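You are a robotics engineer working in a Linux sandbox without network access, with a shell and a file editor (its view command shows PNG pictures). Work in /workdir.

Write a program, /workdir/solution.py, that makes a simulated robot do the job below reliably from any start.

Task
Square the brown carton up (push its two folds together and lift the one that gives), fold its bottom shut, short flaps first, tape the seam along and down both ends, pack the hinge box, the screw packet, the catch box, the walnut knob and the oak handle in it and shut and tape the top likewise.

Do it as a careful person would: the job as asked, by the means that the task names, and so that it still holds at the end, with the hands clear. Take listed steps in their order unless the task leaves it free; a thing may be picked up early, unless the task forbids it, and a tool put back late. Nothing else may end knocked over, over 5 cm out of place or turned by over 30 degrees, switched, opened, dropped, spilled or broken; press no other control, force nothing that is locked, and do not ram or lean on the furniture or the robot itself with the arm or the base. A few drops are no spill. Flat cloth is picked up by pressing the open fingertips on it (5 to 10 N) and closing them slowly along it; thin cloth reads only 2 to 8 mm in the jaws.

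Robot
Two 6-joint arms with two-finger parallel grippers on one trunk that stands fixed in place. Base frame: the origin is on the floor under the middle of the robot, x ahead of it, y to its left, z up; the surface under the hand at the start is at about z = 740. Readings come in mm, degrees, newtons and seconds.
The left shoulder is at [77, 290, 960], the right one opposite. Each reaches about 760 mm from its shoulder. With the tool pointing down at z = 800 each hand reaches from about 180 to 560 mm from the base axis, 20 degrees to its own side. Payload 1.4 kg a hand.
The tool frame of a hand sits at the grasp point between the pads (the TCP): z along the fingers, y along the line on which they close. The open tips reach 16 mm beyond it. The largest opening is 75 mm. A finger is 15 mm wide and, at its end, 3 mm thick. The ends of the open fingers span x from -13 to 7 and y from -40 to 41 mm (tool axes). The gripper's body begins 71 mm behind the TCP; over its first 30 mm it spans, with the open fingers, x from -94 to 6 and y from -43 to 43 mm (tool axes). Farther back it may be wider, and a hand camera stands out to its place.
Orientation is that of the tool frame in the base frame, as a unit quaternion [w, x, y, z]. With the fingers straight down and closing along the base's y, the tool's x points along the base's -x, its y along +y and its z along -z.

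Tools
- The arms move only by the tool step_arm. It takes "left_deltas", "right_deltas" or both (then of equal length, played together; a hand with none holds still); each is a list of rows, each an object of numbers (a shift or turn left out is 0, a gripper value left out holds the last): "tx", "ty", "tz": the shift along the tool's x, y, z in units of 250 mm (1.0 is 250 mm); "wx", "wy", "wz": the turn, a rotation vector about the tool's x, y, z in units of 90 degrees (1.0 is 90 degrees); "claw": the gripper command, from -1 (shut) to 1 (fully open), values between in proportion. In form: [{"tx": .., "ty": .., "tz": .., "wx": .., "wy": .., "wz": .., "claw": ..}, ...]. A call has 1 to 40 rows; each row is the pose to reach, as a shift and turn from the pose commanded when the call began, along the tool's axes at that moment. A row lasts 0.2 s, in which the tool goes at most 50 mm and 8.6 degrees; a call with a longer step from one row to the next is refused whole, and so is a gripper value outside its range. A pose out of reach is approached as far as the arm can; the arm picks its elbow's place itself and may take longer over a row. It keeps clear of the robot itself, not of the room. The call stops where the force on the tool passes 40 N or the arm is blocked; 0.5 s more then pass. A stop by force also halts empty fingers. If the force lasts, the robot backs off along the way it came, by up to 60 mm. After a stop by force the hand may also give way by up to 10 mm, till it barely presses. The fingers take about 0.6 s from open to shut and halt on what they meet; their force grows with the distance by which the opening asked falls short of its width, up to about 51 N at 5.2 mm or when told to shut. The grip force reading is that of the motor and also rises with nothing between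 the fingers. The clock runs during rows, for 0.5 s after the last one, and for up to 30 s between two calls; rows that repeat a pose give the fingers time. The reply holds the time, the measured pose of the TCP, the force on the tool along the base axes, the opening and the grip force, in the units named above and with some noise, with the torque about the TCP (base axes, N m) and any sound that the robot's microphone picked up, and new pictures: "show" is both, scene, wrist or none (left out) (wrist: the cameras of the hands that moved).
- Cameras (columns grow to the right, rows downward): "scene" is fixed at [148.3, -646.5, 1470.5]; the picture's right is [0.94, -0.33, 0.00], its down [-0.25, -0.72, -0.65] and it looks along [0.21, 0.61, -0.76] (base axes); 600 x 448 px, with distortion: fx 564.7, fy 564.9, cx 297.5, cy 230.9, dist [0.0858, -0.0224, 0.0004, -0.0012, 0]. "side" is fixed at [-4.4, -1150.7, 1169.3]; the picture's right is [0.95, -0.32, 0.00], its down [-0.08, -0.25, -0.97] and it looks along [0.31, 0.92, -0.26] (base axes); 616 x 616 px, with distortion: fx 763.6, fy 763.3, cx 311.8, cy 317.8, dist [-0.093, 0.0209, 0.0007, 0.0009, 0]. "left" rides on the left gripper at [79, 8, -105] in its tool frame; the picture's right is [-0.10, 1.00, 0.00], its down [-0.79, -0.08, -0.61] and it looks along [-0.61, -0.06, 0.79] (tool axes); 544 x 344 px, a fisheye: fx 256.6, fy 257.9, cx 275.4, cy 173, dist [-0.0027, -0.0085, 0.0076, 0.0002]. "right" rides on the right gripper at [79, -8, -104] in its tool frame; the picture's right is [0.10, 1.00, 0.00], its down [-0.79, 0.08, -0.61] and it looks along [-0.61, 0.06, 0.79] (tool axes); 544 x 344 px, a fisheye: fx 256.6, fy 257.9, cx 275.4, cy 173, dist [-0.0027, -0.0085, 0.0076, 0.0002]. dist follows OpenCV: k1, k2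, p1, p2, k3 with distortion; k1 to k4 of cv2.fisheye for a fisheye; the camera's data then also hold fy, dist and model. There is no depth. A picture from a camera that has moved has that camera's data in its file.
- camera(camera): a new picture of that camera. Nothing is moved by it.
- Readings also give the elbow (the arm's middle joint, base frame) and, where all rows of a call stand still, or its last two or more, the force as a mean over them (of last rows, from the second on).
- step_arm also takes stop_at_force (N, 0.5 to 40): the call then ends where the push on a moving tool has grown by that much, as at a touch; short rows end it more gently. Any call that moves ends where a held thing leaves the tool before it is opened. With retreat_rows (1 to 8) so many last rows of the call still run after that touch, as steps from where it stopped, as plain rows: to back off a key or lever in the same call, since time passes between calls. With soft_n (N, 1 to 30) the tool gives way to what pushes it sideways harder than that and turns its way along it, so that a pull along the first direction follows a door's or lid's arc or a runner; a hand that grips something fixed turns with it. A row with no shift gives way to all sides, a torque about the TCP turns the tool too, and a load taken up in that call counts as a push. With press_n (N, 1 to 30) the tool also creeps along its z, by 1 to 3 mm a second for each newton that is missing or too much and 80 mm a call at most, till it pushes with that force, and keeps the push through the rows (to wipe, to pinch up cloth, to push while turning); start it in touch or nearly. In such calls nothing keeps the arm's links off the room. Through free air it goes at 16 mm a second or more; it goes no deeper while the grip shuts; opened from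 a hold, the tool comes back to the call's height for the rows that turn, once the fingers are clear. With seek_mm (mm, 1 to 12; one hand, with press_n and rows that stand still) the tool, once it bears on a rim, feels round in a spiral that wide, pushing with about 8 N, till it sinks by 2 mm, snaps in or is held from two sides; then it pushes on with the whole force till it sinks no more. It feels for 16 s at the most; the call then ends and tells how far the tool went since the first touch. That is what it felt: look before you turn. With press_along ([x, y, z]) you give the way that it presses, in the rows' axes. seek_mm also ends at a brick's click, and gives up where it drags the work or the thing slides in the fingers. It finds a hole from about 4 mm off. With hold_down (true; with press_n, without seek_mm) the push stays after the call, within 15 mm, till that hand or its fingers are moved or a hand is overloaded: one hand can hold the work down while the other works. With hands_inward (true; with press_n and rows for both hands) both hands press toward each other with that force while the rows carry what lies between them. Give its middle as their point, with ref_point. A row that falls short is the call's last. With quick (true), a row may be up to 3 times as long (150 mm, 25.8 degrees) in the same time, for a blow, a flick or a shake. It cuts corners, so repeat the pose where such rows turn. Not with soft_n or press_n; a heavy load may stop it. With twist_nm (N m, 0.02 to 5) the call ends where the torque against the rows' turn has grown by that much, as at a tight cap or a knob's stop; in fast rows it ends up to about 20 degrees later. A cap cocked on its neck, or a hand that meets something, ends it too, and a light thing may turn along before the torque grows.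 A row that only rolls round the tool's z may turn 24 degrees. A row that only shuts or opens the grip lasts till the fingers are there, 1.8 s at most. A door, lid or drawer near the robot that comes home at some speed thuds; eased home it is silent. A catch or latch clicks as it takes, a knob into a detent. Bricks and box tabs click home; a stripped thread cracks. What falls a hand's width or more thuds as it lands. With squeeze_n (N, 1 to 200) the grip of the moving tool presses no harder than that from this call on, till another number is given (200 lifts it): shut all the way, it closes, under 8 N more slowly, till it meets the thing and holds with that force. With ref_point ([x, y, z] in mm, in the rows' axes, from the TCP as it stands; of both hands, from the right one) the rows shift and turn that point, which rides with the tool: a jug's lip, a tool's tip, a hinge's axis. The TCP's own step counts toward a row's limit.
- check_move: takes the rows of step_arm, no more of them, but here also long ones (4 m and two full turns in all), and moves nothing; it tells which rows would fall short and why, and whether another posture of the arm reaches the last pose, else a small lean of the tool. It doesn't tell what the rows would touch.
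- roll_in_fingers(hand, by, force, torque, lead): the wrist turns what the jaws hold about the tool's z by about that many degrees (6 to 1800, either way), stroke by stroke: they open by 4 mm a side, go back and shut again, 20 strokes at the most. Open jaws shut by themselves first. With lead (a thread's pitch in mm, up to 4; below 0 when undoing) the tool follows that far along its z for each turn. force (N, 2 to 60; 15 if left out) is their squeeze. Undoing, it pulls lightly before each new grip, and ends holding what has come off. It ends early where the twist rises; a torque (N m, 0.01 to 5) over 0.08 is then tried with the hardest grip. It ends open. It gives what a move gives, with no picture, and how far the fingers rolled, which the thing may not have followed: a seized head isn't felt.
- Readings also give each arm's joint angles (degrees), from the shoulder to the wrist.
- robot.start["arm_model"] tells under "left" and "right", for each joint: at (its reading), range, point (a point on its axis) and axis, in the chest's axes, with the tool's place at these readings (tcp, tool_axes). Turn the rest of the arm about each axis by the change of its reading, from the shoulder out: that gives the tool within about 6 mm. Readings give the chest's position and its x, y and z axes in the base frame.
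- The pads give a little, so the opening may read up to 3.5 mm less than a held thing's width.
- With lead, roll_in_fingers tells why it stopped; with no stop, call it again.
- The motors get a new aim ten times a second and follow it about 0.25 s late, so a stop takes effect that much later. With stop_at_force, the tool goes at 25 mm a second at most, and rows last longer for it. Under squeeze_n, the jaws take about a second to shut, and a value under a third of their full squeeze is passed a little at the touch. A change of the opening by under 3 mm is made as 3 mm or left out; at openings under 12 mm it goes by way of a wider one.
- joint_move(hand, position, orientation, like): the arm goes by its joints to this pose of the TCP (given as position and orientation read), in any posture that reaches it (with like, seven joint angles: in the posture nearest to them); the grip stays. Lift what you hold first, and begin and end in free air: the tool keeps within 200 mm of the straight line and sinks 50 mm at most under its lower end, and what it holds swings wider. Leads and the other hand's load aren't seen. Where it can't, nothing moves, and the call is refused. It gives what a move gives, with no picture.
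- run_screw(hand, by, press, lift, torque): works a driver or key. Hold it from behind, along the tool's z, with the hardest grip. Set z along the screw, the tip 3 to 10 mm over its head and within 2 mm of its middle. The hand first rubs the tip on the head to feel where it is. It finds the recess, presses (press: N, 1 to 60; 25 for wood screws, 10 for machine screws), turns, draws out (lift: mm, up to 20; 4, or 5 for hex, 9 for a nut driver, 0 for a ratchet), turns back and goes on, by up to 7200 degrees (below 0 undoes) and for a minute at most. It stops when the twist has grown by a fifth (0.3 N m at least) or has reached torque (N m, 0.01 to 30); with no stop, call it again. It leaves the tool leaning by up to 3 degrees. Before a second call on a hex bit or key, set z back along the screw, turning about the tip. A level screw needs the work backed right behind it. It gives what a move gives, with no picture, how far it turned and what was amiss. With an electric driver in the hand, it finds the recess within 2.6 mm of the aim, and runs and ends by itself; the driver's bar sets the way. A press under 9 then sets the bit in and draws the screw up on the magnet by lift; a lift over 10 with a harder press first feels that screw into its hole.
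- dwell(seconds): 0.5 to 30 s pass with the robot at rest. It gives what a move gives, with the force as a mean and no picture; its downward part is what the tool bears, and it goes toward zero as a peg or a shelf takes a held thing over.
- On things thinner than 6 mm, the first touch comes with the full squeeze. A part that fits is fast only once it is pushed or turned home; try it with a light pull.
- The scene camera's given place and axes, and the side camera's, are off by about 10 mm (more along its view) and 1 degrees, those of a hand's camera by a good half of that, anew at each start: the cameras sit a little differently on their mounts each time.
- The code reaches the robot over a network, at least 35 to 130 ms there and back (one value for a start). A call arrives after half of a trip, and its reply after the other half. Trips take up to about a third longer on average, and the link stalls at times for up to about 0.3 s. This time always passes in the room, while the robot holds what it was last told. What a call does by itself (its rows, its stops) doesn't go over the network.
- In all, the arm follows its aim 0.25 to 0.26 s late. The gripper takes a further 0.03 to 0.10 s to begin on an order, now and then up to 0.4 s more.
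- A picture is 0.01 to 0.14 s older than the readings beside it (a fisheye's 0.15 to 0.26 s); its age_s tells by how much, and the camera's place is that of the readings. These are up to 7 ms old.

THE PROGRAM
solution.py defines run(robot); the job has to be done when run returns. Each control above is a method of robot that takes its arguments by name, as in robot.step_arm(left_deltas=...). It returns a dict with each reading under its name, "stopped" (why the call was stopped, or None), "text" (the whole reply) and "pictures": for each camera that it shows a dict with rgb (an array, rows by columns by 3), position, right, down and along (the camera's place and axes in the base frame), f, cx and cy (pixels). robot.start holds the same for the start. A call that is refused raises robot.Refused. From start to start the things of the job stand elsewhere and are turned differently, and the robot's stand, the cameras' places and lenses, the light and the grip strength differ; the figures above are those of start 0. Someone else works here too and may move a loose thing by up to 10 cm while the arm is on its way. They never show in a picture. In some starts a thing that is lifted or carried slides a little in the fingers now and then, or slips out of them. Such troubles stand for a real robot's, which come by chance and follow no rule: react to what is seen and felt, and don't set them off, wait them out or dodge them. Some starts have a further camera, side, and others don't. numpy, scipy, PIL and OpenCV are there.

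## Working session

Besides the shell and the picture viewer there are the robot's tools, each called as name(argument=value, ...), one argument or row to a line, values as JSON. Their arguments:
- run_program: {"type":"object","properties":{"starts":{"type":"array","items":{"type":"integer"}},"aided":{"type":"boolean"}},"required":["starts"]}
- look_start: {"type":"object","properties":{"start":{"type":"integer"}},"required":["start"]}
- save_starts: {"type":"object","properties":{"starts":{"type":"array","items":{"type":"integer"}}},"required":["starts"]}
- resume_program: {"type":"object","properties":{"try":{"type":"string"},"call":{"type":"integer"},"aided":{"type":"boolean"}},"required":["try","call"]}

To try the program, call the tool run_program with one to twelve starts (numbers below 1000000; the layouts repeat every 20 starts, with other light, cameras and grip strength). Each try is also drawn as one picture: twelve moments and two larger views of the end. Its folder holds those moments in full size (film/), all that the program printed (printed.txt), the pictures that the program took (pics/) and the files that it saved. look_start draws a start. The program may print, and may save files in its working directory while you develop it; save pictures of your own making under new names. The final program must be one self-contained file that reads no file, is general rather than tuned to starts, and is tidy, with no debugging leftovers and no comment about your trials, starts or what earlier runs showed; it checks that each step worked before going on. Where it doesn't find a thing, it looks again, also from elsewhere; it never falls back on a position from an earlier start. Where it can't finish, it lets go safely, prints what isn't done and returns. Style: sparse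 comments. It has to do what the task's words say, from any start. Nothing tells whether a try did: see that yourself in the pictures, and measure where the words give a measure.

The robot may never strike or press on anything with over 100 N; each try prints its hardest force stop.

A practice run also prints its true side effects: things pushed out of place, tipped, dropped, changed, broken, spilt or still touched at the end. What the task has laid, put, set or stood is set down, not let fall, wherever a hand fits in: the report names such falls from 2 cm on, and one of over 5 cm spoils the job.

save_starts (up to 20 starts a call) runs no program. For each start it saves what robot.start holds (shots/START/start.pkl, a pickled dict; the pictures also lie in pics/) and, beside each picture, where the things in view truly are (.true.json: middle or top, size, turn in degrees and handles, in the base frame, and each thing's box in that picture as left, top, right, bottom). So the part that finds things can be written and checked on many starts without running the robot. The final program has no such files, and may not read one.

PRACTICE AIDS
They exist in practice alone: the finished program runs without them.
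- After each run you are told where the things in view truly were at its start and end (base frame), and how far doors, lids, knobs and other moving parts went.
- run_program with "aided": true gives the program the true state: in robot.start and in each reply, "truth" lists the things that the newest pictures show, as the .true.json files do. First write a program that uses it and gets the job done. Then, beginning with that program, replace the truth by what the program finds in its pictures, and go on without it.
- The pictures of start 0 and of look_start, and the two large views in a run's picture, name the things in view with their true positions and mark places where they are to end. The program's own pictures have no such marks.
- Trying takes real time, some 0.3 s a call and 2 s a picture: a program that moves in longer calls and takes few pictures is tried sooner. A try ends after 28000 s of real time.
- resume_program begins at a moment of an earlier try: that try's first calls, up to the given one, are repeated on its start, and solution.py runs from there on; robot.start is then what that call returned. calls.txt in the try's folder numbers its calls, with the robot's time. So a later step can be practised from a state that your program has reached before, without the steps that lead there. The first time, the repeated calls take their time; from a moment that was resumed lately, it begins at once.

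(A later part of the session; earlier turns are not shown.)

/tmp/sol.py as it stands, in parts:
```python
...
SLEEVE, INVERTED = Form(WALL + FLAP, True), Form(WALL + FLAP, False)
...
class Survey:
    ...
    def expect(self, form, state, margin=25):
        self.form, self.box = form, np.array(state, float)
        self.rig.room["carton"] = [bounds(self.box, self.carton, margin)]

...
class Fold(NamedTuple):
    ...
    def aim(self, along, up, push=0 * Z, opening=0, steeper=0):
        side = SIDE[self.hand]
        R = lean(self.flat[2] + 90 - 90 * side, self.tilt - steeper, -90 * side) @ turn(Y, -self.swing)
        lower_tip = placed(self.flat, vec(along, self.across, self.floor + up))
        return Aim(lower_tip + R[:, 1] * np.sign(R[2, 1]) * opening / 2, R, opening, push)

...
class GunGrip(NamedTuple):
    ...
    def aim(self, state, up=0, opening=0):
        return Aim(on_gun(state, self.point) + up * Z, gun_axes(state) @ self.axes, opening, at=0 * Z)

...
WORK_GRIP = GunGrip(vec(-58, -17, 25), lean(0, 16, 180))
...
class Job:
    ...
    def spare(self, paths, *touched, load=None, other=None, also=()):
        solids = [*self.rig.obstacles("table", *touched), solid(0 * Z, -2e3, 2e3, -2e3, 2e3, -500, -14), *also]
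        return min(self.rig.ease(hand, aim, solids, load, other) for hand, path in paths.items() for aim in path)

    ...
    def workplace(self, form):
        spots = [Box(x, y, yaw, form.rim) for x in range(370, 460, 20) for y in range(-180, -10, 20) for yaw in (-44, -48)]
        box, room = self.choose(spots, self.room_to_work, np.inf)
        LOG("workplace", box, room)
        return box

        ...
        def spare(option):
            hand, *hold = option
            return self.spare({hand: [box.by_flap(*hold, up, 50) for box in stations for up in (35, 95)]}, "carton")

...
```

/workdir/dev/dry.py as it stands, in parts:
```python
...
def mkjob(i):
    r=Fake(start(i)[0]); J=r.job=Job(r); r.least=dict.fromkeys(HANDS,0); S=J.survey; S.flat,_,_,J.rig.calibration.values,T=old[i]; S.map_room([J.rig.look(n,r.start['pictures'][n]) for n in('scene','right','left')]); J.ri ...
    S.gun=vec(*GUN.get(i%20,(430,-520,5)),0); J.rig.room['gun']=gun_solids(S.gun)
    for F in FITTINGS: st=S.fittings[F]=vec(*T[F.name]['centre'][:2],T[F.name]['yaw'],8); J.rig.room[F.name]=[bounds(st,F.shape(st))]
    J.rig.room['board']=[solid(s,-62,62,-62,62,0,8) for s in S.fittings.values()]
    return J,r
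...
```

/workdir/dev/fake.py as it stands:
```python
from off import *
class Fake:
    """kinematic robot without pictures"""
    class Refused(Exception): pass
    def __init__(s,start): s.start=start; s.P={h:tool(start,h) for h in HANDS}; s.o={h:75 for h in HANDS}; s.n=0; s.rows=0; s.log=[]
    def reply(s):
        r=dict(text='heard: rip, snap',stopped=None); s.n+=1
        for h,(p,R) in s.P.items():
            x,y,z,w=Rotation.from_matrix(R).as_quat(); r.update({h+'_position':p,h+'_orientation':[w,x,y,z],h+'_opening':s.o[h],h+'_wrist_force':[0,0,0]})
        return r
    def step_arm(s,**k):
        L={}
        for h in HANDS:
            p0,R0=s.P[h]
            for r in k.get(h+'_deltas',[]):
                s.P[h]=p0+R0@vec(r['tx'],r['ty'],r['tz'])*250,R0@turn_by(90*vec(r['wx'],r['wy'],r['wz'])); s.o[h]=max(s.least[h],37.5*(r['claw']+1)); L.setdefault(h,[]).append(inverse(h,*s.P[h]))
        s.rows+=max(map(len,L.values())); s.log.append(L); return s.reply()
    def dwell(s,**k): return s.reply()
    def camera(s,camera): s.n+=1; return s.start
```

```bash
cd /workdir; cat src/50_rig.py src/70_moves.py
```

```text
# ---------------------------------------------------------------- moving the arms

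class Aim(NamedTuple):
    """Where a point of the tool (the fingertips, or `at` in tool axes) truly is to be, and how hard it pushes."""

    point: np.ndarray
    axes: np.ndarray
    opening: float
    push: np.ndarray = np.zeros(3)
    at: np.ndarray = TIP * Z

    @property
    def tcp(self):
        return self.point - self.axes @ self.at

    def moved(self, shift):
        return self._replace(point=self.point + shift, push=0 * Z)

    def backed(self, distance):
        return self.moved(-distance * self.axes[:, 2])


class Load(NamedTuple):
    """What a hand holds: its width in the jaws, its weight and centre, and spheres that cover it (tool axes)."""

    width: float
    weight: float = 0
    centre: np.ndarray = np.zeros(3)
    balls: np.ndarray = np.zeros((0, 4))


def turn_between(a, b):
    return np.degrees(Rotation.from_matrix(b @ a.T).as_rotvec())


class Rig:
    """The two arms, commanded in true coordinates and kept clear of known obstacles."""

    def __init__(self, robot):
        self.robot = robot
        self.calibration = Calibration()
        self.pose, self.joints, self.opening, self.force = {}, {}, {}, {}
        self.read(robot.start)
        self.command = dict(self.pose)
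        self.asked = dict(self.opening)
        self.last = dict.fromkeys(HANDS)
        self.load = dict.fromkeys(HANDS)
        self.adrift = set()
        self.random = np.random.default_rng(0)
        self.room = {"table": [solid(0 * Z, -2e3, 2e3, -2e3, 2e3, -500, 0)],
                     "body": [solid(0 * Z, -300, 169, -460, 460, -500, 124), solid(0 * Z, -70, -17, -28, 28, 0, 900)]}

    def read(self, reply):
        for hand in HANDS:
            if hand + "_position" in reply:
                w, *xyz = reply[hand + "_orientation"]
                self.pose[hand] = vec(*reply[hand + "_position"]), Rotation.from_quat([*xyz, w]).as_matrix()
                self.joints[hand] = inverse(hand, *self.pose[hand])
                self.opening[hand] = reply[hand + "_opening"]
                self.force[hand] = vec(*reply[hand + "_wrist_force"])

    def look(self, name, lens=None):
        lens = lens or self.robot.camera(camera=name)["pictures"][name]
        return View(name, lens, self.joints, dict(self.opening), self.calibration)

    def wait(self, seconds):
        self.read(self.robot.dwell(seconds=seconds))

    def posture(self, hand, aim):
        return inverse(hand, aim.tcp - self.calibration.arm(hand)[1], aim.axes)

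    def aim_at(self, hand, q, opening):
        p, R = forward(hand, q)
        return Aim(p + self.calibration.arm(hand)[1] + TIP * R[:, 2], R, opening)

    def where(self, hand, at=TIP * Z):
        """The hand's true pose, from the readings."""
        q = self.joints[hand]
        lag = q - inverse(hand, *self.command[hand])
        outer = np.sign(lag) * np.maximum(abs(lag) - 0.3, 0) / SERVO_GIVE
        aim = self.aim_at(hand, q + self.calibration.arm(hand)[0] + sag(hand, q, outer), self.asked[hand])
        return aim._replace(point=aim.tcp + aim.axes @ at, at=at)

    def servo_angles(self, hand, aim, load):
        """The joint angles to ask for so that the soft arm ends at the aim."""
        q = self.posture(hand, aim)
        outer = torques(hand, q, aim.point, -aim.push) if aim.push.any() else 0
        if load:
            outer = outer + torques(hand, q, aim.tcp + aim.axes @ load.centre, -load.weight * Z)
        return q - self.calibration.arm(hand)[0] - sag(hand, q, outer) - SERVO_GIVE * outer

    def order(self, hand, aim):
        q = self.servo_angles(hand, aim, self.load[hand])
        if joint_margin(q) < -4:
            raise Failed(f"a pose is out of the {hand} arm's reach")
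        return forward(hand, np.clip(q, LIMITS[0] + 4.2, LIMITS[1] - 4.2))

    def glide(self, step=12, spin=5, rest=2, squeeze=None, **paths):
        """Move one or both hands straight from aim to aim, in step with each other; gives the replies' text."""
        paths = {hand: [path] if isinstance(path, Aim) else path for hand, path in paths.items()}
        tracks = {hand: [] for hand in paths}
        now = {hand: self.last[hand] or self.where(hand) for hand in paths}
        for leg in zip(*paths.values()):
            rows = 1
            for hand, aim in zip(paths, leg):
                (p0, R0), (p1, R1) = (tracks[hand] or [self.command[hand]])[-1][:2], self.order(hand, aim)
                rows = max(rows, int(np.ceil(max(norm(p1 - p0) / step, norm(turn_between(R0, R1)) / spin))))
            for hand, aim in zip(paths, leg):
                old = now[hand]
                start, swing = old.tcp + old.axes @ aim.at, turn_between(old.axes, aim.axes)
                for t in np.arange(1, rows + 1) / rows:
                    between = aim._replace(point=start + t * (aim.point - start), axes=turn_by(t * swing) @ old.axes,
                                           push=old.push + t * (aim.push - old.push))
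                    tracks[hand].append((*self.order(hand, between), aim.opening))
                now[hand] = aim
        self.last.update(dict.fromkeys(paths))
        text = self.play({hand: track + track[-1:] * rest for hand, track in tracks.items()}, squeeze)
        self.last.update(now)
        return text

    def play(self, tracks, squeeze=None):
        """Run rows of poses and openings. A stop for a thing that left the fingers counts only if the load is gone."""
        text = ""
        while any(tracks.values()):
            tracks = self.bridged(tracks)
            heard, stop = self.send({hand: track[:40] for hand, track in tracks.items()}, squeeze)
            text, done = text + heard, 40
            if stop:
                if "left the tool" not in stop:
                    raise Failed(f"a move ended early: {stop}")
                self.send({hand: [(*self.pose[hand], self.asked[hand])] * 5 for hand in tracks if self.load[hand]})
                done = int(re.search(r"\d+", stop + " 40").group())
            tracks = {hand: track[done:] or track[-1:] * bool(stop) for hand, track in tracks.items()}
        return text

    def bridged(self, tracks):
        """The tracks, led into by short steps from the poses last commanded."""
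        gaps = {hand: (track[0][0] - self.command[hand][0], turn_between(self.command[hand][1], track[0][1]))
                for hand, track in tracks.items()}
        count = 1 + int(max(max(norm(shift) / 44, norm(swing) / 8) for shift, swing in gaps.values()))
        return {hand: [(self.command[hand][0] + t * shift, turn_by(t * swing) @ self.command[hand][1], tracks[hand][0][2])
                       for t in np.arange(1, count) / count] + tracks[hand] for hand, (shift, swing) in gaps.items()}

    def send(self, tracks, squeeze=None):
        if not tracks:
            return "", None
        arguments = {"squeeze_n": squeeze} if squeeze else {}
        for hand, track in tracks.items():
            p0, R0 = self.command[hand]
            rows = [np.r_[R0.T @ (p - p0) / 250, R0.T @ turn_between(R0, R) / 90, np.clip(width / 37.5 - 1, -1, 1)]
                    for p, R, width in track]
            arguments[hand + "_deltas"] = [dict(zip("tx ty tz wx wy wz claw".split(), row.tolist())) for row in rows]
        try:
            reply = self.robot.step_arm(**arguments)
        except self.robot.Refused as refusal:
            raise Failed(f"a move was refused: {refusal}") from None
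        self.read(reply)
        stop = reply["stopped"] or ("out of reach" if "short by" in reply["text"] else None)
        for hand, track in tracks.items():
            *self.command[hand], self.asked[hand] = track[-1]
        for hand in HANDS if reply["stopped"] else tracks if stop else ():
            self.command[hand], self.last[hand] = self.pose[hand], None
            self.adrift.add(hand)
        for hand, load in self.load.items():
            if load and self.opening[hand] < 0.4 * load.width:
                self.load[hand] = None
                raise Slipped(f"what the {hand} hand held slipped out")
        return reply["text"], stop

    def grip(self, hand, opening, squeeze=None):
        self.glide(rest=4, squeeze=squeeze, **{hand: (self.last[hand] or self.where(hand))._replace(opening=opening)})
        return self.opening[hand]

    def release(self, hand, opening):
        self.load[hand] = None
        self.grip(hand, opening)

    def settle(self, force=3, **aims):
        """Lower the hands till they bear on something; gives the aims at those heights."""
        for _ in range(8):
            self.glide(step=5, **{hand: aim._replace(push=-force * Z) for hand, aim in aims.items()})
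            drops = {hand: aim.point[2] - self.where(hand, aim.at).point[2] for hand, aim in aims.items()}
            aims = {hand: aim.moved(-drops[hand] * Z) for hand, aim in aims.items()}
            if max(drops.values()) < 1:
                return aims
        raise Failed("no surface was felt")

    def spheres(self, hand, q, opening, load=None):
        centres, radii = balls(hand, q, opening), BALL_RADII
        if load:
            p, R = forward(hand, q)
            centres, radii = np.vstack([p + load.balls[:, :3] @ R.T, centres]), np.r_[load.balls[:, 3], radii]
        return centres + self.calibration.arm(hand)[1], radii

    def obstacles(self, *without):
        return [part for name, parts in self.room.items() if name not in without for part in parts]

    def clearance(self, hand, q, opening, solids, load=None, other=None):
        centres, radii = self.spheres(hand, q, opening, load)
        own = norm(centres[:-10, None] - centres[-5:]) - radii[:-10, None] - radii[-5:]
        gaps = distances(centres[:-3], solids)
        if other is not None:
            gaps = np.minimum(gaps, (norm(centres[:-3, None] - other[0]) - other[1]).min(axis=1) - 6)
        return min((gaps - radii[:-3]).min(), own.min() + 6)

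    def ease(self, hand, aim, solids, load=None, other=None):
        """Room to spare at an aim and its command, in mm, a degree short of a joint's limit counting as 2 mm."""
        asked = self.servo_angles(hand, aim, load)
        spare = 2 * (joint_margin(asked) - 4)
        if spare < -30:
            return spare
        guard = distances(balls(hand, asked, aim.opening), self.room["body"]) - BALL_RADII
        return min(spare, guard[:-3].min(), self.clearance(hand, self.posture(hand, aim), aim.opening, solids, load, other))

    def other_arm(self, hand):
        other = HANDS[hand == "left"]
        return self.spheres(other, self.posture(other, self.where(other)), self.opening[other], self.load[other])

    def route(self, hand, goal, opening):
        """Joint waypoints to a posture that keep clear of the room and the other arm."""
        start, solids, other = self.posture(hand, self.where(hand)), self.obstacles(), self.other_arm(hand)
        lever = vec(8, 8, 7, 4, 4, 3)

        def gap(q):
            return self.clearance(hand, q, opening, solids, self.load[hand], other)

        ends = [(start, gap(start) - 2), (goal, gap(goal) - 2)]

        def free(a, b):
            count = int(norm((b - a) * lever) / 14) + 2
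            for t in self.random.permutation(np.arange(1, count + 1)) / count:
                q = a + t * (b - a)
                if gap(q) < min(16, *[room + 0.1 * norm((q - end) * lever) for end, room in ends]):
                    return False
            return True

        def nearby(q, reach):
            change = reach * (self.random.normal(size=6) * vec(1, 0.7, 0.7, 1, 1, 1) - vec(0, 1, 0.3, 0.5, 0, 0))
            return np.clip(q + change, LIMITS[0] + 10, LIMITS[1] - 10)

        if free(start, goal):
            return [start, goal]
        onward, back = [[start]], [[goal]]
        for attempt in range(900):
            grown, facing = (onward, back) if attempt % 2 else (back, onward)
            branch = grown[self.random.integers(len(grown)) if attempt > 120 else 0]
            q = nearby(branch[-1], min(3 + attempt / 8, self.random.uniform(4, 25)))
            if free(branch[-1], q):
                grown.append(branch + [q])
                for twig in sorted(facing, key=lambda twig: norm((twig[-1] - q) * lever))[:6]:
                    if free(q, twig[-1]):
                        way = grown[-1] + twig[::-1]
                        return way if attempt % 2 else way[::-1]
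        raise Failed(f"no clear way for the {hand} arm")

    def travel(self, **aims):
        """Take each hand through free air to its aim, one after the other."""
        for hand, aim in aims.items():
            if aim.opening < self.asked[hand] - 30:
                self.grip(hand, aim.opening)
            way = self.route(hand, self.posture(hand, aim), max(aim.opening, self.opening[hand]))
            postures = [a + t * (b - a) for a, b in zip(way, way[1:])
                        for t in np.linspace(0, 1, int(abs(b - a).max() / 9) + 2)[1:]]
            path = [self.aim_at(hand, q, aim.opening) for q in postures[:-1]] + [aim]
            self.glide(step=30 if self.load[hand] else 42, spin=7.5, rest=3, **{hand: path})
            if hand in self.adrift:
                self.anchor(hand)

    def anchor(self, hand):
        """After a move that ended early, make the commanded pose known again."""
        p, R = self.command[hand]
        x, y, z, w = Rotation.from_matrix(R).as_quat().tolist()
        try:
            self.read(self.robot.joint_move(hand=hand, position=p.tolist(), orientation=[w, x, y, z]))
            self.adrift.discard(hand)
        except self.robot.Refused:
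            pass


# ---------------------------------------------------------------- hand poses about the carton

SIDE = {"left": 1, "right": -1}


class Fold(NamedTuple):
    """A hand at its fold of the flat carton: where it feels the table, and its stance."""

    hand: str
    flat: np.ndarray
    floor: float = 2
    tilt: float = 42
    swing: float = 0
    across: float = 0

    def aim(self, along, up, push=0 * Z, opening=0, steeper=0):
        side = SIDE[self.hand]
        R = lean(self.flat[2] + 90 - 90 * side, self.tilt - steeper, -90 * side) @ turn(Y, -self.swing)
        lower_tip = placed(self.flat, vec(along, self.across, self.floor + up))
        return Aim(lower_tip + R[:, 1] * np.sign(R[2, 1]) * opening / 2, R, opening, push)

    def outside(self, gap, up):
        return self.aim(65 - SIDE[self.hand] * (160 + gap), up)

    def squeeze(self, angle, force, up=3, opening=0, radius=130, down=0):
        """The left hand stops its fold while the right one pushes toward it, the end wall raised by `angle`."""
        c, s, _ = heading(angle)[0]
        line = vec(189 + 130 * c, 0, 130 * s)
        push = turn(Z, self.flat[2]) @ line * force / norm(line)
        if self.hand == "left":
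            return self.aim(-95, 0, push * (1, 1, 0) - (2 + force / 4) * Z)
        return self.aim(95 + radius * c, up + radius * s, -push - down * Z, opening, np.interp(angle, (90, 140), (0, 22)))


class Box(NamedTuple):
    """The box with its worked end up. Its length runs from the left hand's end to the right hand's."""

    x: float
    y: float
    yaw: float
    rim: float

    def at(self, along, across, up):
        return placed(self, vec(along, across, self.rim + up))

    def way(self, along, across, up):
        return turn(Z, self.yaw) @ vec(along, across, up)

    def local(self, point):
        return (point - self.at(0, 0, 0)) @ turn(Z, self.yaw)

    def pinch(self, along, across, up, pitch, swing, opening=0):
        R = turn(Z, self.yaw + 90) @ turn(Y, -pitch) @ turn(X, -swing) @ lean(0, 0, 90)
        return Aim(self.at(along, across, up), R, opening, at=0 * Z)

    def by_flap(self, flap, facing, tilt, up=35, opening=0):
        """The jaws astride a raised flap."""
        along, across, _ = heading(90 * flap - 90)[0] * (HALF_LENGTH, HALF_WIDTH, 0)
        return Aim(self.at(along, across, up), lean(self.yaw + 90 * flap + facing, tilt), opening)

    def end(self, hand, stance, across, up, gap=0, force=0):
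        """The shut fingertips against the hand's end wall."""
        point = self.at(-SIDE[hand] * (HALF_LENGTH + 1 + gap), across, up)
        az, (tilt, swing) = azimuth(point - SHOULDER[hand]), stance
        az += -22 if hand == "left" else np.clip(wrap(self.yaw + 180 - az), -68, 68)
        return Aim(point, lean(az + swing, tilt), 0, self.way(SIDE[hand] * force, 0, 0))

    def short(self, hand, inside, up, opening=75, inward=0, down=0, across=0):
        """The leading finger `inside` mm in from the hand's end wall, the jaws closing along the box."""
        side = SIDE[hand]
        R = turn(self.way(0, 1, 0), -25) @ lean(self.yaw + 90, 10) if hand == "left" else lean(self.yaw + 90, 17)
        middle = self.at(side * (inside - 92.5), across - 16, up - 4) + side * opening / 2 * R[:, 1]
        return Aim(middle, R, opening, self.way(side * inward, 0, -down))

    def long(self, hand, across, up, inward=0, down=0):
        R, opening = (lean(self.yaw - 44, 58), 0) if hand == "left" else (lean(self.yaw + 90, 58), 75)
        return Aim(self.at(0, SIDE[hand] * across, up), R, opening, self.way(0, -SIDE[hand] * inward, -down))

    def straddle(self, up, down=0, opening=40, along=-30, across=0, push=0):
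        return Aim(self.at(along, across, up), lean(self.yaw, 48), opening, self.way(push, 0, -down))

    def hold(self, along, across, up, down=0, swing=55, push=0):
        return Aim(self.at(along, across, up), lean(self.yaw - swing, 65), 0, self.way(push, 0, -down))

    def roll(self, grip, along, up, rise, push=0, down=0, across=0):
        """The gun's roller at a place on the seam, its handle raised by `rise` degrees from the way it tapes."""
        gun = turn(Z, self.yaw) @ turn(Y, rise) @ turn(X, 90)
        return Aim(self.at(along, across, up), gun @ grip.axes, 0, self.way(push, 0, -down), grip.local(ROLLER))

    def inside(self, along, across, up, sway, tilt=18):
        return Aim(self.at(along, across, up), turn(self.way(0, 1, 0), -sway) @ lean(self.yaw + 90, tilt), 0, at=0 * Z)


def both(pose, *steps):
    return {hand: [pose(hand, *step) for step in steps] for hand in HANDS}


class GunGrip(NamedTuple):
    """The tool's place and axes on the gun."""

    point: np.ndarray
    axes: np.ndarray

    def local(self, points):
        return (points - self.point) @ self.axes

    def aim(self, state, up=0, opening=0):
        return Aim(on_gun(state, self.point) + up * Z, gun_axes(state) @ self.axes, opening, at=0 * Z)

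    def from_above(self, state):
        """A gun that does not lie on its plate is taken far back, clear of it."""
        axes = gun_axes(state).T @ turn(Z, state[2]) @ self.axes
        return self._replace(point=GUN_PIVOT - 48 * X, axes=axes) if state[3] else self

    @property
    def load(self):
        return Load(22, 4.5, self.local(vec(20, 0, 29)), np.c_[self.local(GUN_BALLS[:, :3]), GUN_BALLS[:, 3]])


GUN_BALLS = np.array([[-135, -17, 29, 20], [-100, -17, 29, 20], [30, -10, 29, 30], [30, 34, 29, 30], [52, 12, 29, 30],
                      [8, 12, 29, 30], [90, -30, 29, 28], [128, -42, 29, 28]])
ROLLER = vec(138, -50, 29)
WORK_GRIP = GunGrip(vec(-58, -17, 25), lean(0, 16, 180))
ROLLING_GRIP = GunGrip(vec(-60, -17, 29), lean(0, 25))
SHIFTING_GRIPS = [*(GunGrip(vec(-53, -17, 33), lean(0, tilt)) for tilt in (15, 25, 35, 45, 5)),
                  *(GunGrip(vec(-60, -17, 30), lean(0, tilt, 180)) for tilt in (15, 0, -20))]


def taking_poses(state):
    return [WORK_GRIP.aim(state, up, 60) for up in (90, 0)]


def swinging_poses(state, angle, along, tilt, swing, roll):
    """The shut fingertips come down beside the handle and push it round the roll."""
    centre, handle = on_gun(state, np.array([[40, 0, 29], [along, -17, 29]]))
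    points = [centre + turn(Z, part) @ (handle - centre) - min(12, handle[2] - TABLE - 8) * Z
              for part in np.linspace(-18 * np.sign(angle), angle, 5)]
    aims = [Aim(point, lean(azimuth(point - SHOULDER["right"]) + swing, tilt, roll), 0) for point in points]
    return [aims[0].backed(45).moved(45 * Z), *aims, aims[-1].backed(45).moved(45 * Z)]


def rolling_poses(state):
    grip = ROLLING_GRIP.from_above(state)
    rolling = [grip.aim(state - (0, 0, 0, roll), 2) for roll in np.linspace(0, 72 * np.sign(state[3]), 5)]
    back = rolling[-1].backed(45)._replace(opening=44)
    return [grip.aim(state, 90, 60), *rolling, back, back.moved(90 * Z)]
```

```bash
cd /workdir; cat dev/dry.py; cat dev/b.sh; cat dev/final.py; cat dev/ed.py
```

```text
import sys; sys.path.insert(0,'/workdir/dev')
from fake import *
old=pickle.load(open('/workdir/dev/first.pkl','rb'))
GUN={0:(329,-476,-7),1:(438,-567,22),2:(519,-542,-1),3:(406,-487,-2),4:(340,-502,-18),5:(525,-449,9),6:(471,-483,24),7:(69,-518,-21),8:(443,-552,20),9:(443,-380,16),10:(459,-599,1),11:(516,-573,-15),12:(450,-476,18),15:(415,-527,-14),16:(389,-448,-3),17:(382,-483,-13),18:(512,-515,3),13:(580,-549,7),14:(382,-508,-1),19:(444,-561,-16)}
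out=[]
def L(*a):
    if a[0] in('low way',): out.append(' '.join(f'{x:.0f}' if isinstance(x,float) else str(tuple(x)[:3]) if isinstance(x,Box) else str(x.round()) if isinstance(x,np.ndarray) else str(x)[:5] if isinstance(x,str) else str(x) for x in a))
import traceback
def FAIL(n,e): out.append(f'FAILED {n} {e} {[(f.name,f.lineno) for f in traceback.extract_tb(e.__traceback__)][1:4]}'); raise Failed('x')
sol.FAIL=FAIL; sol.MARK=lambda *a:None; Survey.tape_seen=lambda s,b:(True,True)
sol.LOG=L; sol.TAPE=sol.ITEMS=sol.PEEK=lambda *a:None
Rig.settle=lambda s,force=3,**a:(s.glide(**a),a)[1]
Rig.look=lambda s,n,l=None: View(n,l,s.joints,dict(s.opening),s.calibration) if l else None
g0=Rig.grip
def grip(s,h,o,sq=None):
    s.robot.least[h]=0 if o else 22 if sq!=15 else s.robot.job.unpacked[0].size[1]; return g0(s,h,o,sq)
Rig.grip=grip
def find_box(s,form=None,guess=None):
    if form: s.expect(form,guess)
    s.all_views(placed(s.box,90*Z)); s.expect(s.form,s.box,4)
Survey.find_box=find_box; Survey.find_flat=lambda s:s.flat; Survey.find_gun=lambda s:s.gun
Survey.confirm_fitting=lambda s,f,st:st; Survey.confirm_carton=Survey.match_fitting=lambda *a:True
sol.match_gun=lambda v,n,*a:(n,1,1)
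l0=Job.lift_fold; Job.lift_fold=lambda *a:l0(*a) or True
h0=Job.hold_flaps_down
def hfd(s):
    try: h0(s)
    except Failed as e:
        if 'lie flat' not in str(e): raise
Job.hold_flaps_down=hfd
Job.roller=lambda s:s.box.local(s.rig.last['right'].point)-(9,0,0)
def find_again(s,f):
    a=s.rig.last['left']; out.append('askew '+f.name); s.fittings[f]=np.r_[a.backed(-45).point[:2],azimuth(a.axes[:,1])-90,8]; return f
Survey.find_again=find_again
def mkjob(i):
    r=Fake(start(i)[0]); J=r.job=Job(r); r.least=dict.fromkeys(HANDS,0); S=J.survey; S.flat,_,_,J.rig.calibration.values,T=old[i]; S.map_room([J.rig.look(n,r.start['pictures'][n]) for n in('scene','right','left')]); J.rig.calibration.values=np.zeros(30)
    S.gun=vec(*GUN.get(i%20,(430,-520,5)),0); J.rig.room['gun']=gun_solids(S.gun)
    for F in FITTINGS: st=S.fittings[F]=vec(*T[F.name]['centre'][:2],T[F.name]['yaw'],8); J.rig.room[F.name]=[bounds(st,F.shape(st))]
    J.rig.room['board']=[solid(s,-62,62,-62,62,0,8) for s in S.fittings.values()]
    return J,r
if __name__=='__main__':
  for i in map(int,sys.argv[1:]):
    t=time.time(); J,r=mkjob(i); out.clear()
    try:
        n=''; J.work()
    except Failed as e:
        import traceback; out.append(f'FAILED {n} {e} {[(f.name,f.lineno) for f in traceback.extract_tb(e.__traceback__)][1:4]}')
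    print(i,round(time.time()-t),'s',r.n,r.rows,'|',' | '.join(out).replace('. ',' ').replace('.]',']').replace('  ',' '))
#!/bin/bash
# b.sh [until] [run call]
cd /workdir
if [ -n "$2" ]; then echo "UNTIL='$1'; FROM=('$2','$3')" > /tmp/cfg.py; grep "^$3 ##" runs/$2/log.txt; else echo "UNTIL='$1'; FROM=None" > /tmp/cfg.py; fi
python3 dev/mk.py dev/spy.py /tmp/cfg.py dev/main.py && python3 -m py_compile solution.py
import ast,glob,sys
s=''.join(open(f).read() for f in sorted(glob.glob('/workdir/src/*.py')))
L=s.split('\n'); drop=set()
for n in ast.walk(ast.parse(s)):
    if isinstance(n,ast.Expr) and isinstance(n.value,ast.Call) and getattr(n.value.func,'id','') in('LOG','PEEK','TAPE','ITEMS','MARK'):
        drop|=set(range(n.lineno-1,n.end_lineno))
s='\n'.join(l for i,l in enumerate(L) if i not in drop).replace('FAIL(name, failure)','print(f"Trying to {name}: {failure}.")')
t=ast.parse(s)
names=[n for n in ast.walk(t) if isinstance(n,ast.Name)]
loads={n.id for n in names if isinstance(n.ctx,ast.Load)}|{n.attr for n in ast.walk(t) if isinstance(n,ast.Attribute) and isinstance(n.ctx,ast.Load)}
assert not loads&{'LOG','PEEK','TAPE','ITEMS','MARK','FAIL','TRUE','BOX','WHERE'}
for f in ast.walk(t):
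    if isinstance(f,(ast.FunctionDef,ast.ClassDef)) and f.name not in loads and f.name not in('run','__init__'): print('unused def',f.name)
    if isinstance(f,ast.FunctionDef):
        N=[n for n in ast.walk(f) if isinstance(n,ast.Name)]
        u=({n.id for n in N if isinstance(n.ctx,ast.Store)}|{a.arg for a in f.args.args})-{n.id for n in N if isinstance(n.ctx,ast.Load)}-{'_'}
        if u: print('unused in',f.name,u)
print('unused globals',{n.id for b in t.body if isinstance(b,ast.Assign) for n in ast.walk(b) if isinstance(n,ast.Name) and isinstance(n.ctx,ast.Store)}-loads)
out=sys.argv[1] if len(sys.argv)>1 else '/workdir/solution.py'
open(out,'w').write(s); print(len(s.split('\n')),'lines, longest',max(map(len,s.split('\n'))))
import glob
def sub(old,new,count=1):
    hits=[f for f in glob.glob('/workdir/src/*.py')+glob.glob('/workdir/dev/spy.py')+glob.glob('/workdir/dev/main.py') if old in open(f).read()]
    assert len(hits)==1 and (count==0 or open(hits[0]).read().count(old)==count),(hits,old[:60],[open(h).read().count(old) for h in hits])
    s=open(hits[0]).read(); open(hits[0],'w').write(s.replace(old,new))
def method(name,new,file=None):
    """replace a def (method or function) by name"""
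    import re
    hits=[]
    for f in glob.glob('/workdir/src/'+(file or '')+'*.py'):
        s=open(f).read()
        for m in re.finditer(r'^( *)def '+name+r'\(',s,re.M): hits.append((f,s,m))
    assert len(hits)==1,(name,[h[0] for h in hits])
    f,s,m=hits[0]; lines=s[m.start():].split('\n'); n=len(m.group(1)); k=1
    while k<len(lines) and (not lines[k].strip() or len(lines[k])-len(lines[k].lstrip())>n): k+=1
    while not lines[k-1].strip(): k-=1
    new=new.strip('\n')
    rest='\n'.join(lines[k:])
    open(f,'w').write(s[:m.start()]+(new+'\n'+rest if new else rest.lstrip('\n')))
```

```bash
cd /workdir; cat src/60_survey.py
```

```text
# ---------------------------------------------------------------- finding things

def around(view, faces):
    return cv2.dilate(silhouette(view.lens, view.pose, faces), np.ones((5, 5), np.uint8)) > 0


def cues_of(views, kind, ignoring=()):
    cues = [view.cue(kind) for view in views]
    for view, cue in zip(views, cues):
        for faces in ignoring:
            cue[around(view, faces)] = np.nan
    return cues


def refine(shape, state, spread, views, cues):
    state = search(shape, state, views, cues, 12, 3, range(-9, 10, 3), 8)[0]
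    return fit(shape, state, spread, views, cues, (6, 4, 3, 3))


def find_wall(views, carton, placard, nearest=520):
    """A point of the wall along the table's left end and the table's direction, from the light strip round its top."""
    grid = np.stack(np.meshgrid(np.arange(0, 1000, 4.0), np.arange(-800, 800, 4.0), [TABLE]), -1)[:, :, 0]
    cues = cues_of(views, "card", [flat_shape(carton), placard_shape(placard)])
    layers = np.array([sample(cue, project(view.lens, view.pose, grid), np.nan) for view, cue in zip(views, cues)])
    seen = np.isfinite(layers)
    ridges = [cv2.morphologyEx(np.nan_to_num(layer, nan=1), cv2.MORPH_TOPHAT, np.ones((7, 7))) for layer in layers]
    ridge = (ridges * seen).sum(axis=0) / np.maximum(seen.sum(axis=0), 2)
    middle = placed(carton, 65 * X)
    spots, weights = grid[ridge > 0.05] - middle, np.minimum(ridge[ridge > 0.05], 0.25)

    def strongest(direction, least, most):
        votes, bins = np.histogram(spots @ direction, np.arange(least - 20, most, 4), weights=weights)
        votes = np.convolve(votes, [-1, -1, -1, 0, 2, 2, 2, 0, -1, -1, -1], "valid")
        return votes.max(), bins[votes.argmax() + 5] + 7

    yaw = max(placard[2] + np.arange(-11, 11, 0.5), key=lambda yaw: strongest(-heading(yaw)[1], 90, 450)[0]
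              + strongest(-heading(yaw)[0], nearest, 850)[0])
    votes, distance = strongest(-heading(yaw)[0], nearest, 850)
    return np.r_[(middle - heading(yaw)[0] * (distance if votes > 35 else nearest))[:2], yaw]


def share_on(masks, views, points):
    """The share of the points that fall on a mask in at least one view."""
    return np.max([sample(np.float32(mask), project(view.lens, view.pose, points))
                   for view, mask in zip(views, masks)], axis=0).mean()


def match_gun(views, near, span, rolls):
    """The gun's likeliest state, how much of its blue outline agrees, and whether enough is seen to be sure."""
    blue, orange, matches = cues_of(views, "blue"), cues_of(views, "orange"), [(0, None, 0, False)]
    bluish = [cv2.dilate(np.uint8(cue > 0.4), np.ones((9, 9), np.uint8)) for cue in blue]
    for roll in rolls:
        for turns in np.array_split(range(0, 360, 8), 2 if roll else 3):
            state, contrast = search(gun_shape, np.r_[near[:2], 0, roll], views, blue, span, 8, turns)
            if contrast < 0.35:
                continue
            state[:3], agreement = refine(lambda place: gun_shape([*place, roll]), state[:3], (20, 20, 10), views, blue)
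            tape = search(roll_shape, state, views, orange, 6, 6)[1]
            spine = on_gun(state, np.linspace((-140, -17, 29), (40, -17, 29), 7))
            seen = (2 * share_on(bluish, views, spine[:4]) + share_on([view.clear for view in views], views, spine[4:])) / 3
            sure = seen > 0.9 and (agreement > max(0.5, 0.9 - tape) and tape > 0.2 or agreement > 0.8 and roll == 0)
            matches.append(((agreement + tape) * seen, state, agreement, sure))
    LOG("gun", *[f"{a.round()} {b:.2f} {_:.2f} {c}" for _, a, b, c in sorted(matches[1:], key=lambda m: -m[0])[:2]], WHERE("blue tape gun"))
    return max(matches, key=lambda match: match[0])[1:]


class Survey:
    """Finds the things on the table and keeps the rig's obstacles up to date."""

    def __init__(self, rig):
        self.rig = rig
        self.camera = {hand: rig.look(hand, rig.robot.start["pictures"][hand]).place for hand in HANDS}
        self.flat = self.placard = self.wall = self.gun = self.form = self.box = self.lost = self.doubted = None
        self.fittings, self.last_seen = {}, {}

    @property
    def carton(self):
        return self.form.shape(self.box) if self.form else flat_shape(self.flat)

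    def outlooks(self, hand, target, ranges, ahead, room=25):
        """Postures from which the hand's camera looks down on a target, `ahead` mm beyond the fingertips."""
        rig, found, camera = self.rig, [], self.camera[hand]
        solids, other, az = rig.obstacles(), rig.other_arm(hand), azimuth(target - SHOULDER[hand])
        sight = (vec(ahead, 0, TIP) - camera) / norm(vec(ahead, 0, TIP) - camera)
        for distance, swing, tilt, roll in itertools.product(ranges, range(-100, 101, 25), (-30, -15, 0, 15, 35, 55),
                                                             (-90, -45, 0, 45, 90)):
            R = lean(az + swing, tilt, roll)
            q = rig.posture(hand, Aim(target, R, 75, at=camera + distance * sight))
            if (R @ sight)[2] < -0.5 and joint_margin(q) > 9 and rig.clearance(hand, q, 75, solids, other=other) > room:
                found.append((q, R @ sight))
        return found

    def visit(self, hand, q):
        self.rig.travel(**{hand: self.rig.aim_at(hand, q, 75)})
        return self.rig.look(hand)

    def overlook(self, hand, target, count=1, ranges=(300, 380), way=-Z):
        """Pictures of a target from a near outlook along a way, then from others with a different line of sight."""
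        options, views, sights = self.outlooks(hand, target, ranges, 40), [], []
        for _ in range(count if options else 0):
            here = self.rig.joints[hand]
            q, sight = min(options, key=lambda option: norm((option[0] - here) * vec(1, 1, 1, 0.7, 0.7, 0.5))
                           - 400 * option[1] @ way - 300 * min([0.45] + [norm(option[1] - old) for old in sights]))
            sights.append(sight)
            views.append(self.visit(hand, q))
        return views

    def park(self, hand):
        q = vec(-10, -8, 108, 70, 0, 0) if hand == "left" else vec(-60, -8, 108, 70, 0, 0)
        self.rig.travel(**{hand: self.rig.aim_at(hand, q, 75)})

    def calibrate(self):
        """Find the flat carton, and from its outline in many postures the errors of the arms and cameras."""
        rig = self.rig
        rig.calibration.values[:] = 0
        views = [rig.look(name) for name in ("scene", "right", "left")]
        cues = cues_of(views, "card")
        guess, contrast = search(flat_shape, (380, -120, -90), views[:2], cues[:2], 300, 20, range(-90, 90, 8))
        if contrast < 0.3:
            raise Failed("the flat carton was not found")
        starts = [search(flat_shape, guess, [view], [cue], 70, 7, range(-12, 13, 3), 8)[0]
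                  for view, cue in zip(views, cues)]
        self.flat = fit(flat_shape, guess, (50, 50, 20), views, cues, (12, 12, 10, 8, 6, 4, 3), 24, starts, True)[0]
        self.map_room(views)
        for hand, idle in (HANDS, HANDS[::-1]):
            self.park(idle)
            views += [rig.look(idle), rig.look("scene")]
            middle = placed(self.flat, 65 * X)
            visited = [views[0].joints[hand]]
            for ahead, count in ((0, 3), (45, 5)):
                options = [q for q, _ in self.outlooks(hand, middle, (260, 340), ahead, 45)]
                tour = []
                for _ in range(count):
                    tour.append(max(options, key=lambda q: min(norm((q - old) * vec(2, 1, 1, 1, 1, 0.6))
                                                               for old in visited + tour)))
                visited += tour
                views += [self.visit(hand, q) for q in sorted(tour, key=lambda q: q[5] if ahead else -q[5])]
            rig.calibration.mount[hand] = find_mount([view for view in views if view.name == hand])
        for view in views:
            view.mask_robot()
        self.flat, agreement = fit(flat_shape, self.flat, (50, 50, 20), views, cues_of(views, "card"),
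                                   (24, 20, 16, 12, 9, 6, 4, 3, 3), 24, calibrate=True)
        LOG("calibrated", self.flat, agreement, rig.calibration.values[[3, 4, 5, 15, 16, 17]], TRUE())
        rig.last = dict.fromkeys(HANDS)
        if agreement < 0.72:
            raise Failed("the pictures of the flat carton do not agree")
        self.map_room(views)

    def map_room(self, views):
        cues = cues_of(views, "white", [self.carton])
        guess = np.r_[placed(self.flat, vec(65, 230, 0))[:2], self.flat[2]]
        placard = search(placard_shape, guess, views[:7], cues[:7], 210, 14, range(-40, 41, 4), 10)[0]
        self.placard = fit(placard_shape, placard, (20, 20, 5), views, cues, count=24)[0]
        self.wall = find_wall(views, self.flat, self.placard)
        LOG("room", self.placard, self.wall)
        self.rig.room.update(placard=[solid(self.placard, -212, 212, 0, 150, -20, 284, -20)],
                             wall=[solid(self.wall, -500, 0, -900, 900, 0, 900),
                                   solid([*self.placard[:2], self.wall[2]], -900, 900, 200, 600, 0, 900)],
                             carton=[bounds(self.flat, self.carton)])

    def card_cues(self, views):
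        """The carton's colour where the bare table lies behind it."""
        others = [fitting.shape(state) for fitting, state in self.fittings.items()]
        if "gun" in self.rig.room:
            others.append(on_gun(self.gun, np.vstack([drum(30, 12, 56, 0, 58), block(30, 154, -63, 0, 0, 58)])))
        cues = cues_of(views, "card", [placard_shape(self.placard), *others])
        left_end = (placed(self.wall, 25 * X) - placed(self.placard, 0 * Z)) @ heading(self.wall[2])[0]
        top = np.array([[[x, y, 0], [x + 100, y, 0], [x + 100, y + 100, 0], [x, y + 100, 0]]
                        for x in left_end + np.arange(0, 1100, 100) for y in range(-490, 100, 100)])
        for view, cue in zip(views, cues):
            cue[silhouette(view.lens, view.pose, placed([*self.placard[:2], self.wall[2]], top)) == 0] = np.nan
        return cues

    def all_views(self, target, count=1):
        views = [view for hand in HANDS[::-1] for view in self.overlook(hand, target, count, (330, 400))]
        return views + [self.rig.look("scene")]

    def find_flat(self, views=None):
        for count in (1, 2):
            views = views or self.all_views(placed(self.flat, 65 * X), count)
            cues = self.card_cues(views)
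            state = search(flat_shape, self.flat, views, cues, 130, 10, range(-40, 41, 4), 8)[0]
            state, agreement = refine(flat_shape, state, (20, 20, 10), views, cues)
            LOG("flat", state, agreement, TRUE())
            if agreement > 0.65:
                self.flat, self.form = state, None
                self.rig.room["carton"] = [bounds(state, self.carton)]
                return state
            views = None
        raise Failed("the flat carton was not found")

    def expect(self, form, state, margin=25):
        self.form, self.box = form, np.array(state, float)
        self.rig.room["carton"] = [bounds(self.box, self.carton, margin)]

    def match_box(self, form, guess, views, turns=32, span=130):
        """A flap taken to be folded is raised again where card is seen in its place."""
        cues = self.card_cues(views)

        def fitted(state, reaches):
            return fit(form.shape, state, np.r_[20, 20, 10, 8, np.where(state[4:] < 80, 12, 0.1)], views, cues, reaches, 16)

        state = search(form.shape, guess, views, cues, span, 10, range(-turns, turns + 1, 4), 6)[0]
        state = fitted(state, (16, 14, 12, 9, 6, 4))[0]
        for angle, flap in itertools.product((0, 25, 50), range(4, 8)):
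            if state[flap] > angle + 20 and (flap % 2 == 0 or min(state[4::2]) < 33):
                raised = np.where(np.arange(8) == flap, angle, state)
                values = np.concatenate([cue[silhouette(view.lens, view.pose, form.shape(raised)) > around(view, form.shape(state))]
                                         for view, cue in zip(views, cues)])
                if (values > 0.5).sum() > 2 * (values < 0.5).sum() + 60:
                    state = raised
        return fitted(state, (9, 6, 4, 3, 3))

    def identify(self):
        """Which of the ways in question the carton rests in, after a mishap. None stands for flat."""
        guesses = [(form, guess) for form, guess in self.lost.items() if form]
        if SLEEVE in self.lost and INVERTED not in self.lost:
            guesses += [(SLEEVE, np.r_[self.lost[SLEEVE][:3], skew, np.zeros(4)]) for skew in range(-75, 0, 17)]
        views = guesses and self.all_views(placed(np.mean([guess for _, guess in guesses], axis=0), 90 * Z), 2)
        matches = [(None, None, 0.55)]
        for span in (130, 280):
            matches += [(form, *self.match_box(form, guess, views, 88, span)) for form, guess in guesses]
            form, state, agreement = max(matches, key=lambda match: match[2])
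            if agreement > 0.7:
                break
        LOG("identify", *[(*form, state.round(), round(float(agreement), 2)) for form, state, agreement in matches[1:]], BOX(), TRUE())
        if form and state[3] > -81:
            self.expect(form, state, 4)
        elif form or None in self.lost:
            self.find_flat()
        else:
            raise Failed("the carton was not found")
        self.lost = None

    def confirm_carton(self):
        """With the hands about to touch it: is it still where it was seen?"""
        shape, state = (self.form.shape, self.box) if self.form else (flat_shape, self.flat)
        views = [self.rig.look(name) for name in (*HANDS, "scene")]
        cues = self.card_cues(views)
        here, anywhere = (search(shape, state, views, cues, span, 10, range(-turns, turns + 1, 6))[1]
                          for span, turns in ((10, 6), (110, 30)))
        LOG("still there", here, anywhere)
        if anywhere > max(here + 0.2, 0.35):
            raise Failed("the carton has been moved")

    def tape_seen(self, box):
        """Whether a strip warmer than the card covers the seam and, if in sight, the far end; and the near end."""
        stations = vec(-126, -111, -75, -38, 0, 38, 75, 115)
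        along, across = np.meshgrid(stations, (-12, 12, -44, 44), indexing="ij")
        spots = placed(box, np.stack([np.clip(along, -96, 96), across, box.rim - np.maximum(abs(along) - 96, 0)], -1))
        normals = np.where(abs(stations[:, None]) > 96, np.sign(stations[:, None]) * box.way(1, 0, 0), Z)
        warmer = np.full(len(stations), np.nan)
        for count in (1, 2):
            for hand, side in SIDE.items():
                for view in self.overlook(hand, box.at(-95 * side, 0, -20), count, (220, 280), box.way(side, 0, -0.45)):
                    warmth = np.where(view.clear, cv2.blur(view.tones[..., 0] - view.tones[..., 2], (3, 3)), np.nan)
                    values = sample(warmth, project(view.lens, view.pose, spots), np.nan)
                    sights = view.pose[0] - spots[:, 0]
                    facing = (sights * normals).sum(axis=1) > 0.3 * norm(sights)
                    step = values[:, :2].min(axis=1) - np.fmin(values[:, 2], values[:, 3])
                    warmer = np.fmax(warmer, np.where(facing, step, np.nan))
            LOG("tape", 100 * warmer)
            taped = warmer > 0.12
            seen = taped[2:-1].sum() >= 4 and (taped[-1] or np.isnan(warmer[-1])), taped[:2].all()
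            if all(seen):
                break
        return seen

    def find_box(self, form=None, guess=None):
        """Look at the squared carton from above with all cameras."""
        if form:
            self.expect(form, guess)
        views = []
        for count in (1, 2):
            views += self.all_views(placed(self.box, 90 * Z), count)
            state, agreement = self.match_box(self.form, self.box, views)
            LOG("box", state, agreement, BOX(), TRUE())
            if agreement > 0.68 - 0.07 * count:
                self.expect(self.form, state, 4)
                return
        raise Failed("the carton does not rest as it should")

    def find_gun(self):
        """Look for the tape gun to the right of the carton, or where it lay before, whichever way up."""
        right, back = heading(self.wall[2])
        first, rolls = (placed(self.flat, 65 * X) + 350 * right, [0]) if self.gun is None else (placed(self.gun, 0 * Z), GUN_RESTS)
        for shift in (0 * Z, 150 * back, -120 * back, 150 * right, -200 * right, 130 * (back - right), 150 * (back + right)):
            target = first + shift
            for count in (1, 2, 2, 3):
                state, agreement, sure = match_gun(self.overlook("right", target, count), target, 200, rolls)
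                if count > 1 and sure:
                    self.note_gun(state)
                    return
                if agreement < 0.35:
                    break
                target = placed(state, -60 * X)
        raise Failed("the tape gun was not found")

    def note_gun(self, state):
        self.gun, self.rig.room["gun"] = state, gun_solids(state)

    def find_fittings(self):
        """Look for all the fittings; they lie together to the left of the carton."""
        right, back = heading(self.wall[2])
        target = placed(self.flat, 65 * X) + 70 * back
        target += right * ((placed(self.wall, 240 * X) - target) @ right)
        for shift in (0 * Z, -50 * back, 110 * back, 130 * right):
            views = self.overlook("left", target + shift, 1, (360, 440))
            for fitting in sorted(FITTINGS, key=lambda fitting: fitting.cue == "orange"):
                if fitting not in self.fittings:
                    self.match_fitting([fitting], views, target, 260, 0.75)
            if self.fittings:
                target = placed(np.median(list(self.fittings.values()), axis=0), 0 * Z)
            self.fittings = {fitting: state for fitting, state in self.fittings.items() if norm(state[:2] - target[:2]) < 220}
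            if len(self.fittings) == len(FITTINGS):
                break
        self.last_seen = {fitting.name: target for fitting in FITTINGS}
        self.rig.room["board"] = [solid(state, -62, 62, -62, 62, 0, 8) for state in self.fittings.values()]

    def find_again(self, fitting):
        """Look round where a fitting was last, then straight at it; gives it as it now rests, or None."""
        for spot in self.last_seen[fitting.name] + 90 * np.array([0 * Z, Y, X, -X, -Y]):
            found = self.match_fitting(fitting.rests, self.overlook("left", spot, 2), spot, 180, 0.65)
            if found and norm(self.fittings[found][:2] - spot[:2]) > 50:
                spot = placed(self.fittings.pop(found), 0 * Z)
                found = self.match_fitting(fitting.rests, self.overlook("left", spot, 2), spot, 50, 0.65)
            if found:
                self.last_seen[fitting.name] = spot
                return found
        return None

    def confirm_fitting(self, fitting, expected):
        """Its place as seen from just above, in the hand's shadow, unless a second search has found it where it was."""
        views = [self.rig.look("left")]
        views[0].even_out(expected[:2] - 130, expected[:2] + 130)
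        cues = [cv2.morphologyEx(views[0].cue(fitting.cue, shaded=True), cv2.MORPH_CLOSE, np.ones((5, 5)))]
        state, contrast = search(fitting.shape, expected, views, cues, 18, 3, range(-12, 13, 4))
        state, agreement = refine(fitting.shape, state, (10, 10, 10, 2), views, cues)
        LOG("close", state, contrast, agreement, WHERE(fitting.name))
        if contrast < 0.3 or agreement < 0.7:
            state, before, self.doubted = expected, self.doubted, expected
            if before is None or norm(before[:2] - expected[:2]) > 12:
                raise Failed(f"the {fitting.name} is not under the hand")
        self.last_seen[fitting.name] = placed(state, 0 * Z)
        return state

    def match_fitting(self, rests, views, near, span, least):
        """Note and give the way of resting that suits the pictures best, if enough of its outline agrees."""
        known = [other.shape(state) for other, state in self.fittings.items()
                 if {other.cue, rests[0].cue} == {"orange", "oak"}]
        matches = [(0, None, None)]
        for fitting in rests:
            cues = cues_of(views, fitting.cue, [self.carton, placard_shape(self.placard), *known])
            for _ in range(3):
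                state, contrast = search(fitting.shape, np.r_[near[:2], 0, 7], views, cues, span, 6, fitting.turns)
                if contrast < 0.35:
                    break
                state, agreement = refine(fitting.shape, state, (10, 10, 10, 2 * len(views)), views, cues)
                LOG(fitting.name, state, contrast, agreement, WHERE(fitting.name))
                matches.append(((agreement + contrast / 2) * (agreement > least), fitting, state))
                if agreement > 0.75:
                    break
                for view, cue in zip(views, cues):
                    cue[around(view, fitting.shape(state))] = np.nan
        _, fitting, state = max(matches, key=lambda match: match[0])
        if fitting:
            self.fittings[fitting], self.rig.room[fitting.name] = state, [bounds(state, fitting.shape(state))]
        return fitting
```

```bash
cd /workdir; cat > /tmp/lw.py <<'E'
from dry import *
for i in (0,1,2,5,6,9,10,11,13,15,16,19):
    J,r=mkjob(i); S=J.survey
    b=J.workplace(INVERTED); S.expect(INVERTED,np.r_[b[:3],0,90,90,90,90],4)
    gun=S.gun; res=[]
    for dy in (195,170,150,130):
        best=(-99,)
        for x in (370,350,330,310):
            for y in range(-380,-621,-20):
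                goal=(x,y,gun[2]+(b.yaw+dy-gun[2]),0)
                way=[WORK_GRIP.aim(s,30) for s in np.linspace(gun,goal,9)]
                room=J.spare({'right':way[1:]},'gun',load=WORK_GRIP.load)
                if room>best[0]: best=(round(room),x,y)
        res.append(best)
    print(i,tuple(b[:3]),gun[:3],res)
E
PYTHONUNBUFFERED=1 dev/py /tmp/lw.py
```

```text
0 (410, -180, -48) [ 329. -476.   -7.] [(12, 310, -500), (6, 310, -520), (0, 310, -540), (-5, 310, -580)]
1 (410, -180, -48) [ 438. -567.   22.] [(26, 310, -400), (31, 310, -440), (38, 310, -460), (36, 310, -480)]
2 (410, -180, -48) [ 519. -542.   -1.] [(-9, 310, -500), (-16, 310, -540), (-21, 310, -560), (-26, 310, -600)]
5 (410, -180, -48) [ 525. -449.    9.] [(-7, 310, -520), (-14, 310, -540), (-19, 310, -560), (-24, 310, -600)]
6 (410, -180, -48) [ 471. -483.   24.] [(15, 310, -460), (21, 310, -480), (25, 310, -500), (20, 310, -540)]
9 (390, -120, -44) [ 443. -380.   16.] [(5, 310, -500), (-1, 310, -520), (-6, 310, -540), (-11, 310, -580)]
10 (410, -180, -48) [ 459. -599.    1.] [(13, 310, -440), (8, 310, -500), (3, 310, -540), (-2, 310, -580)]
11 (390, -160, -48) [ 516. -573.  -15.] [(-32, 310, -520), (-39, 310, -560), (-44, 310, -580), (-49, 310, -620)]
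13 (410, -180, -48) [ 580. -549.    7.] [(-3, 310, -440), (-9, 310, -520), (-13, 310, -560), (-18, 310, -600)]
15 (410, -180, -48) [ 415. -527.  -14.] [(-16, 310, -540), (-24, 310, -560), (-29, 310, -580), (-35, 310, -600)]
16 (410, -180, -48) [ 389. -448.   -3.] [(-4, 310, -540), (-11, 310, -540), (-16, 310, -560), (-21, 310, -600)]
19 (410, -180, -48) [ 444. -561.  -16.] [(-21, 310, -540), (-28, 310, -560), (-34, 310, -580), (-39, 310, -620)]
```

```bash
cd /workdir; sed -i 's/gun=S.gun; res/gun=J.gun_place(S.gun,taking_poses); res/; s/gun\[2\]+(b.yaw+dy-gun\[2\])/gun[2]+wrap(b.yaw+dy-gun[2])/' /tmp/lw.py; PYTHONUNBUFFERED=1 dev/py /tmp/lw.py
```

```text
0 (410, -180, -48) [ 299. -501.    8.] [(29, 310, -400), (34, 310, -420), (38, 310, -460), (38, 310, -500)]
1 (410, -180, -48) [ 438. -567.   22.] [(26, 310, -400), (31, 310, -440), (38, 310, -460), (36, 310, -480)]
2 (410, -180, -48) [ 489. -542.   29.] [(17, 310, -420), (25, 310, -440), (32, 310, -460), (35, 310, -500)]
5 (410, -180, -48) [ 525. -474.   39.] [(7, 310, -440), (18, 310, -480), (27, 310, -480), (36, 310, -500)]
6 (410, -180, -48) [ 471. -483.   34.] [(13, 310, -460), (20, 310, -480), (32, 310, -480), (38, 310, -500)]
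9 (390, -120, -44) [ 413. -405.   36.] [(21, 310, -440), (31, 310, -440), (41, 310, -440), (38, 310, -500)]
10 (410, -180, -48) [ 459. -624.   21.] [(22, 310, -380), (30, 310, -420), (38, 310, -440), (38, 310, -500)]
11 (390, -160, -48) [ 486. -598.   25.] [(20, 310, -380), (29, 310, -420), (35, 310, -460), (37, 310, -500)]
13 (410, -180, -48) [ 520. -549.   32.] [(6, 310, -420), (14, 310, -460), (18, 310, -500), (27, 310, -540)]
15 (410, -180, -48) [ 415. -552.   21.] [(26, 310, -400), (32, 310, -440), (38, 310, -460), (37, 310, -500)]
16 (410, -180, -48) [ 359. -473.   22.] [(22, 310, -460), (27, 310, -460), (32, 310, -480), (39, 310, -500)]
19 (410, -180, -48) [ 444. -561.   24.] [(16, 310, -440), (23, 310, -460), (26, 310, -480), (33, 310, -520)]
```

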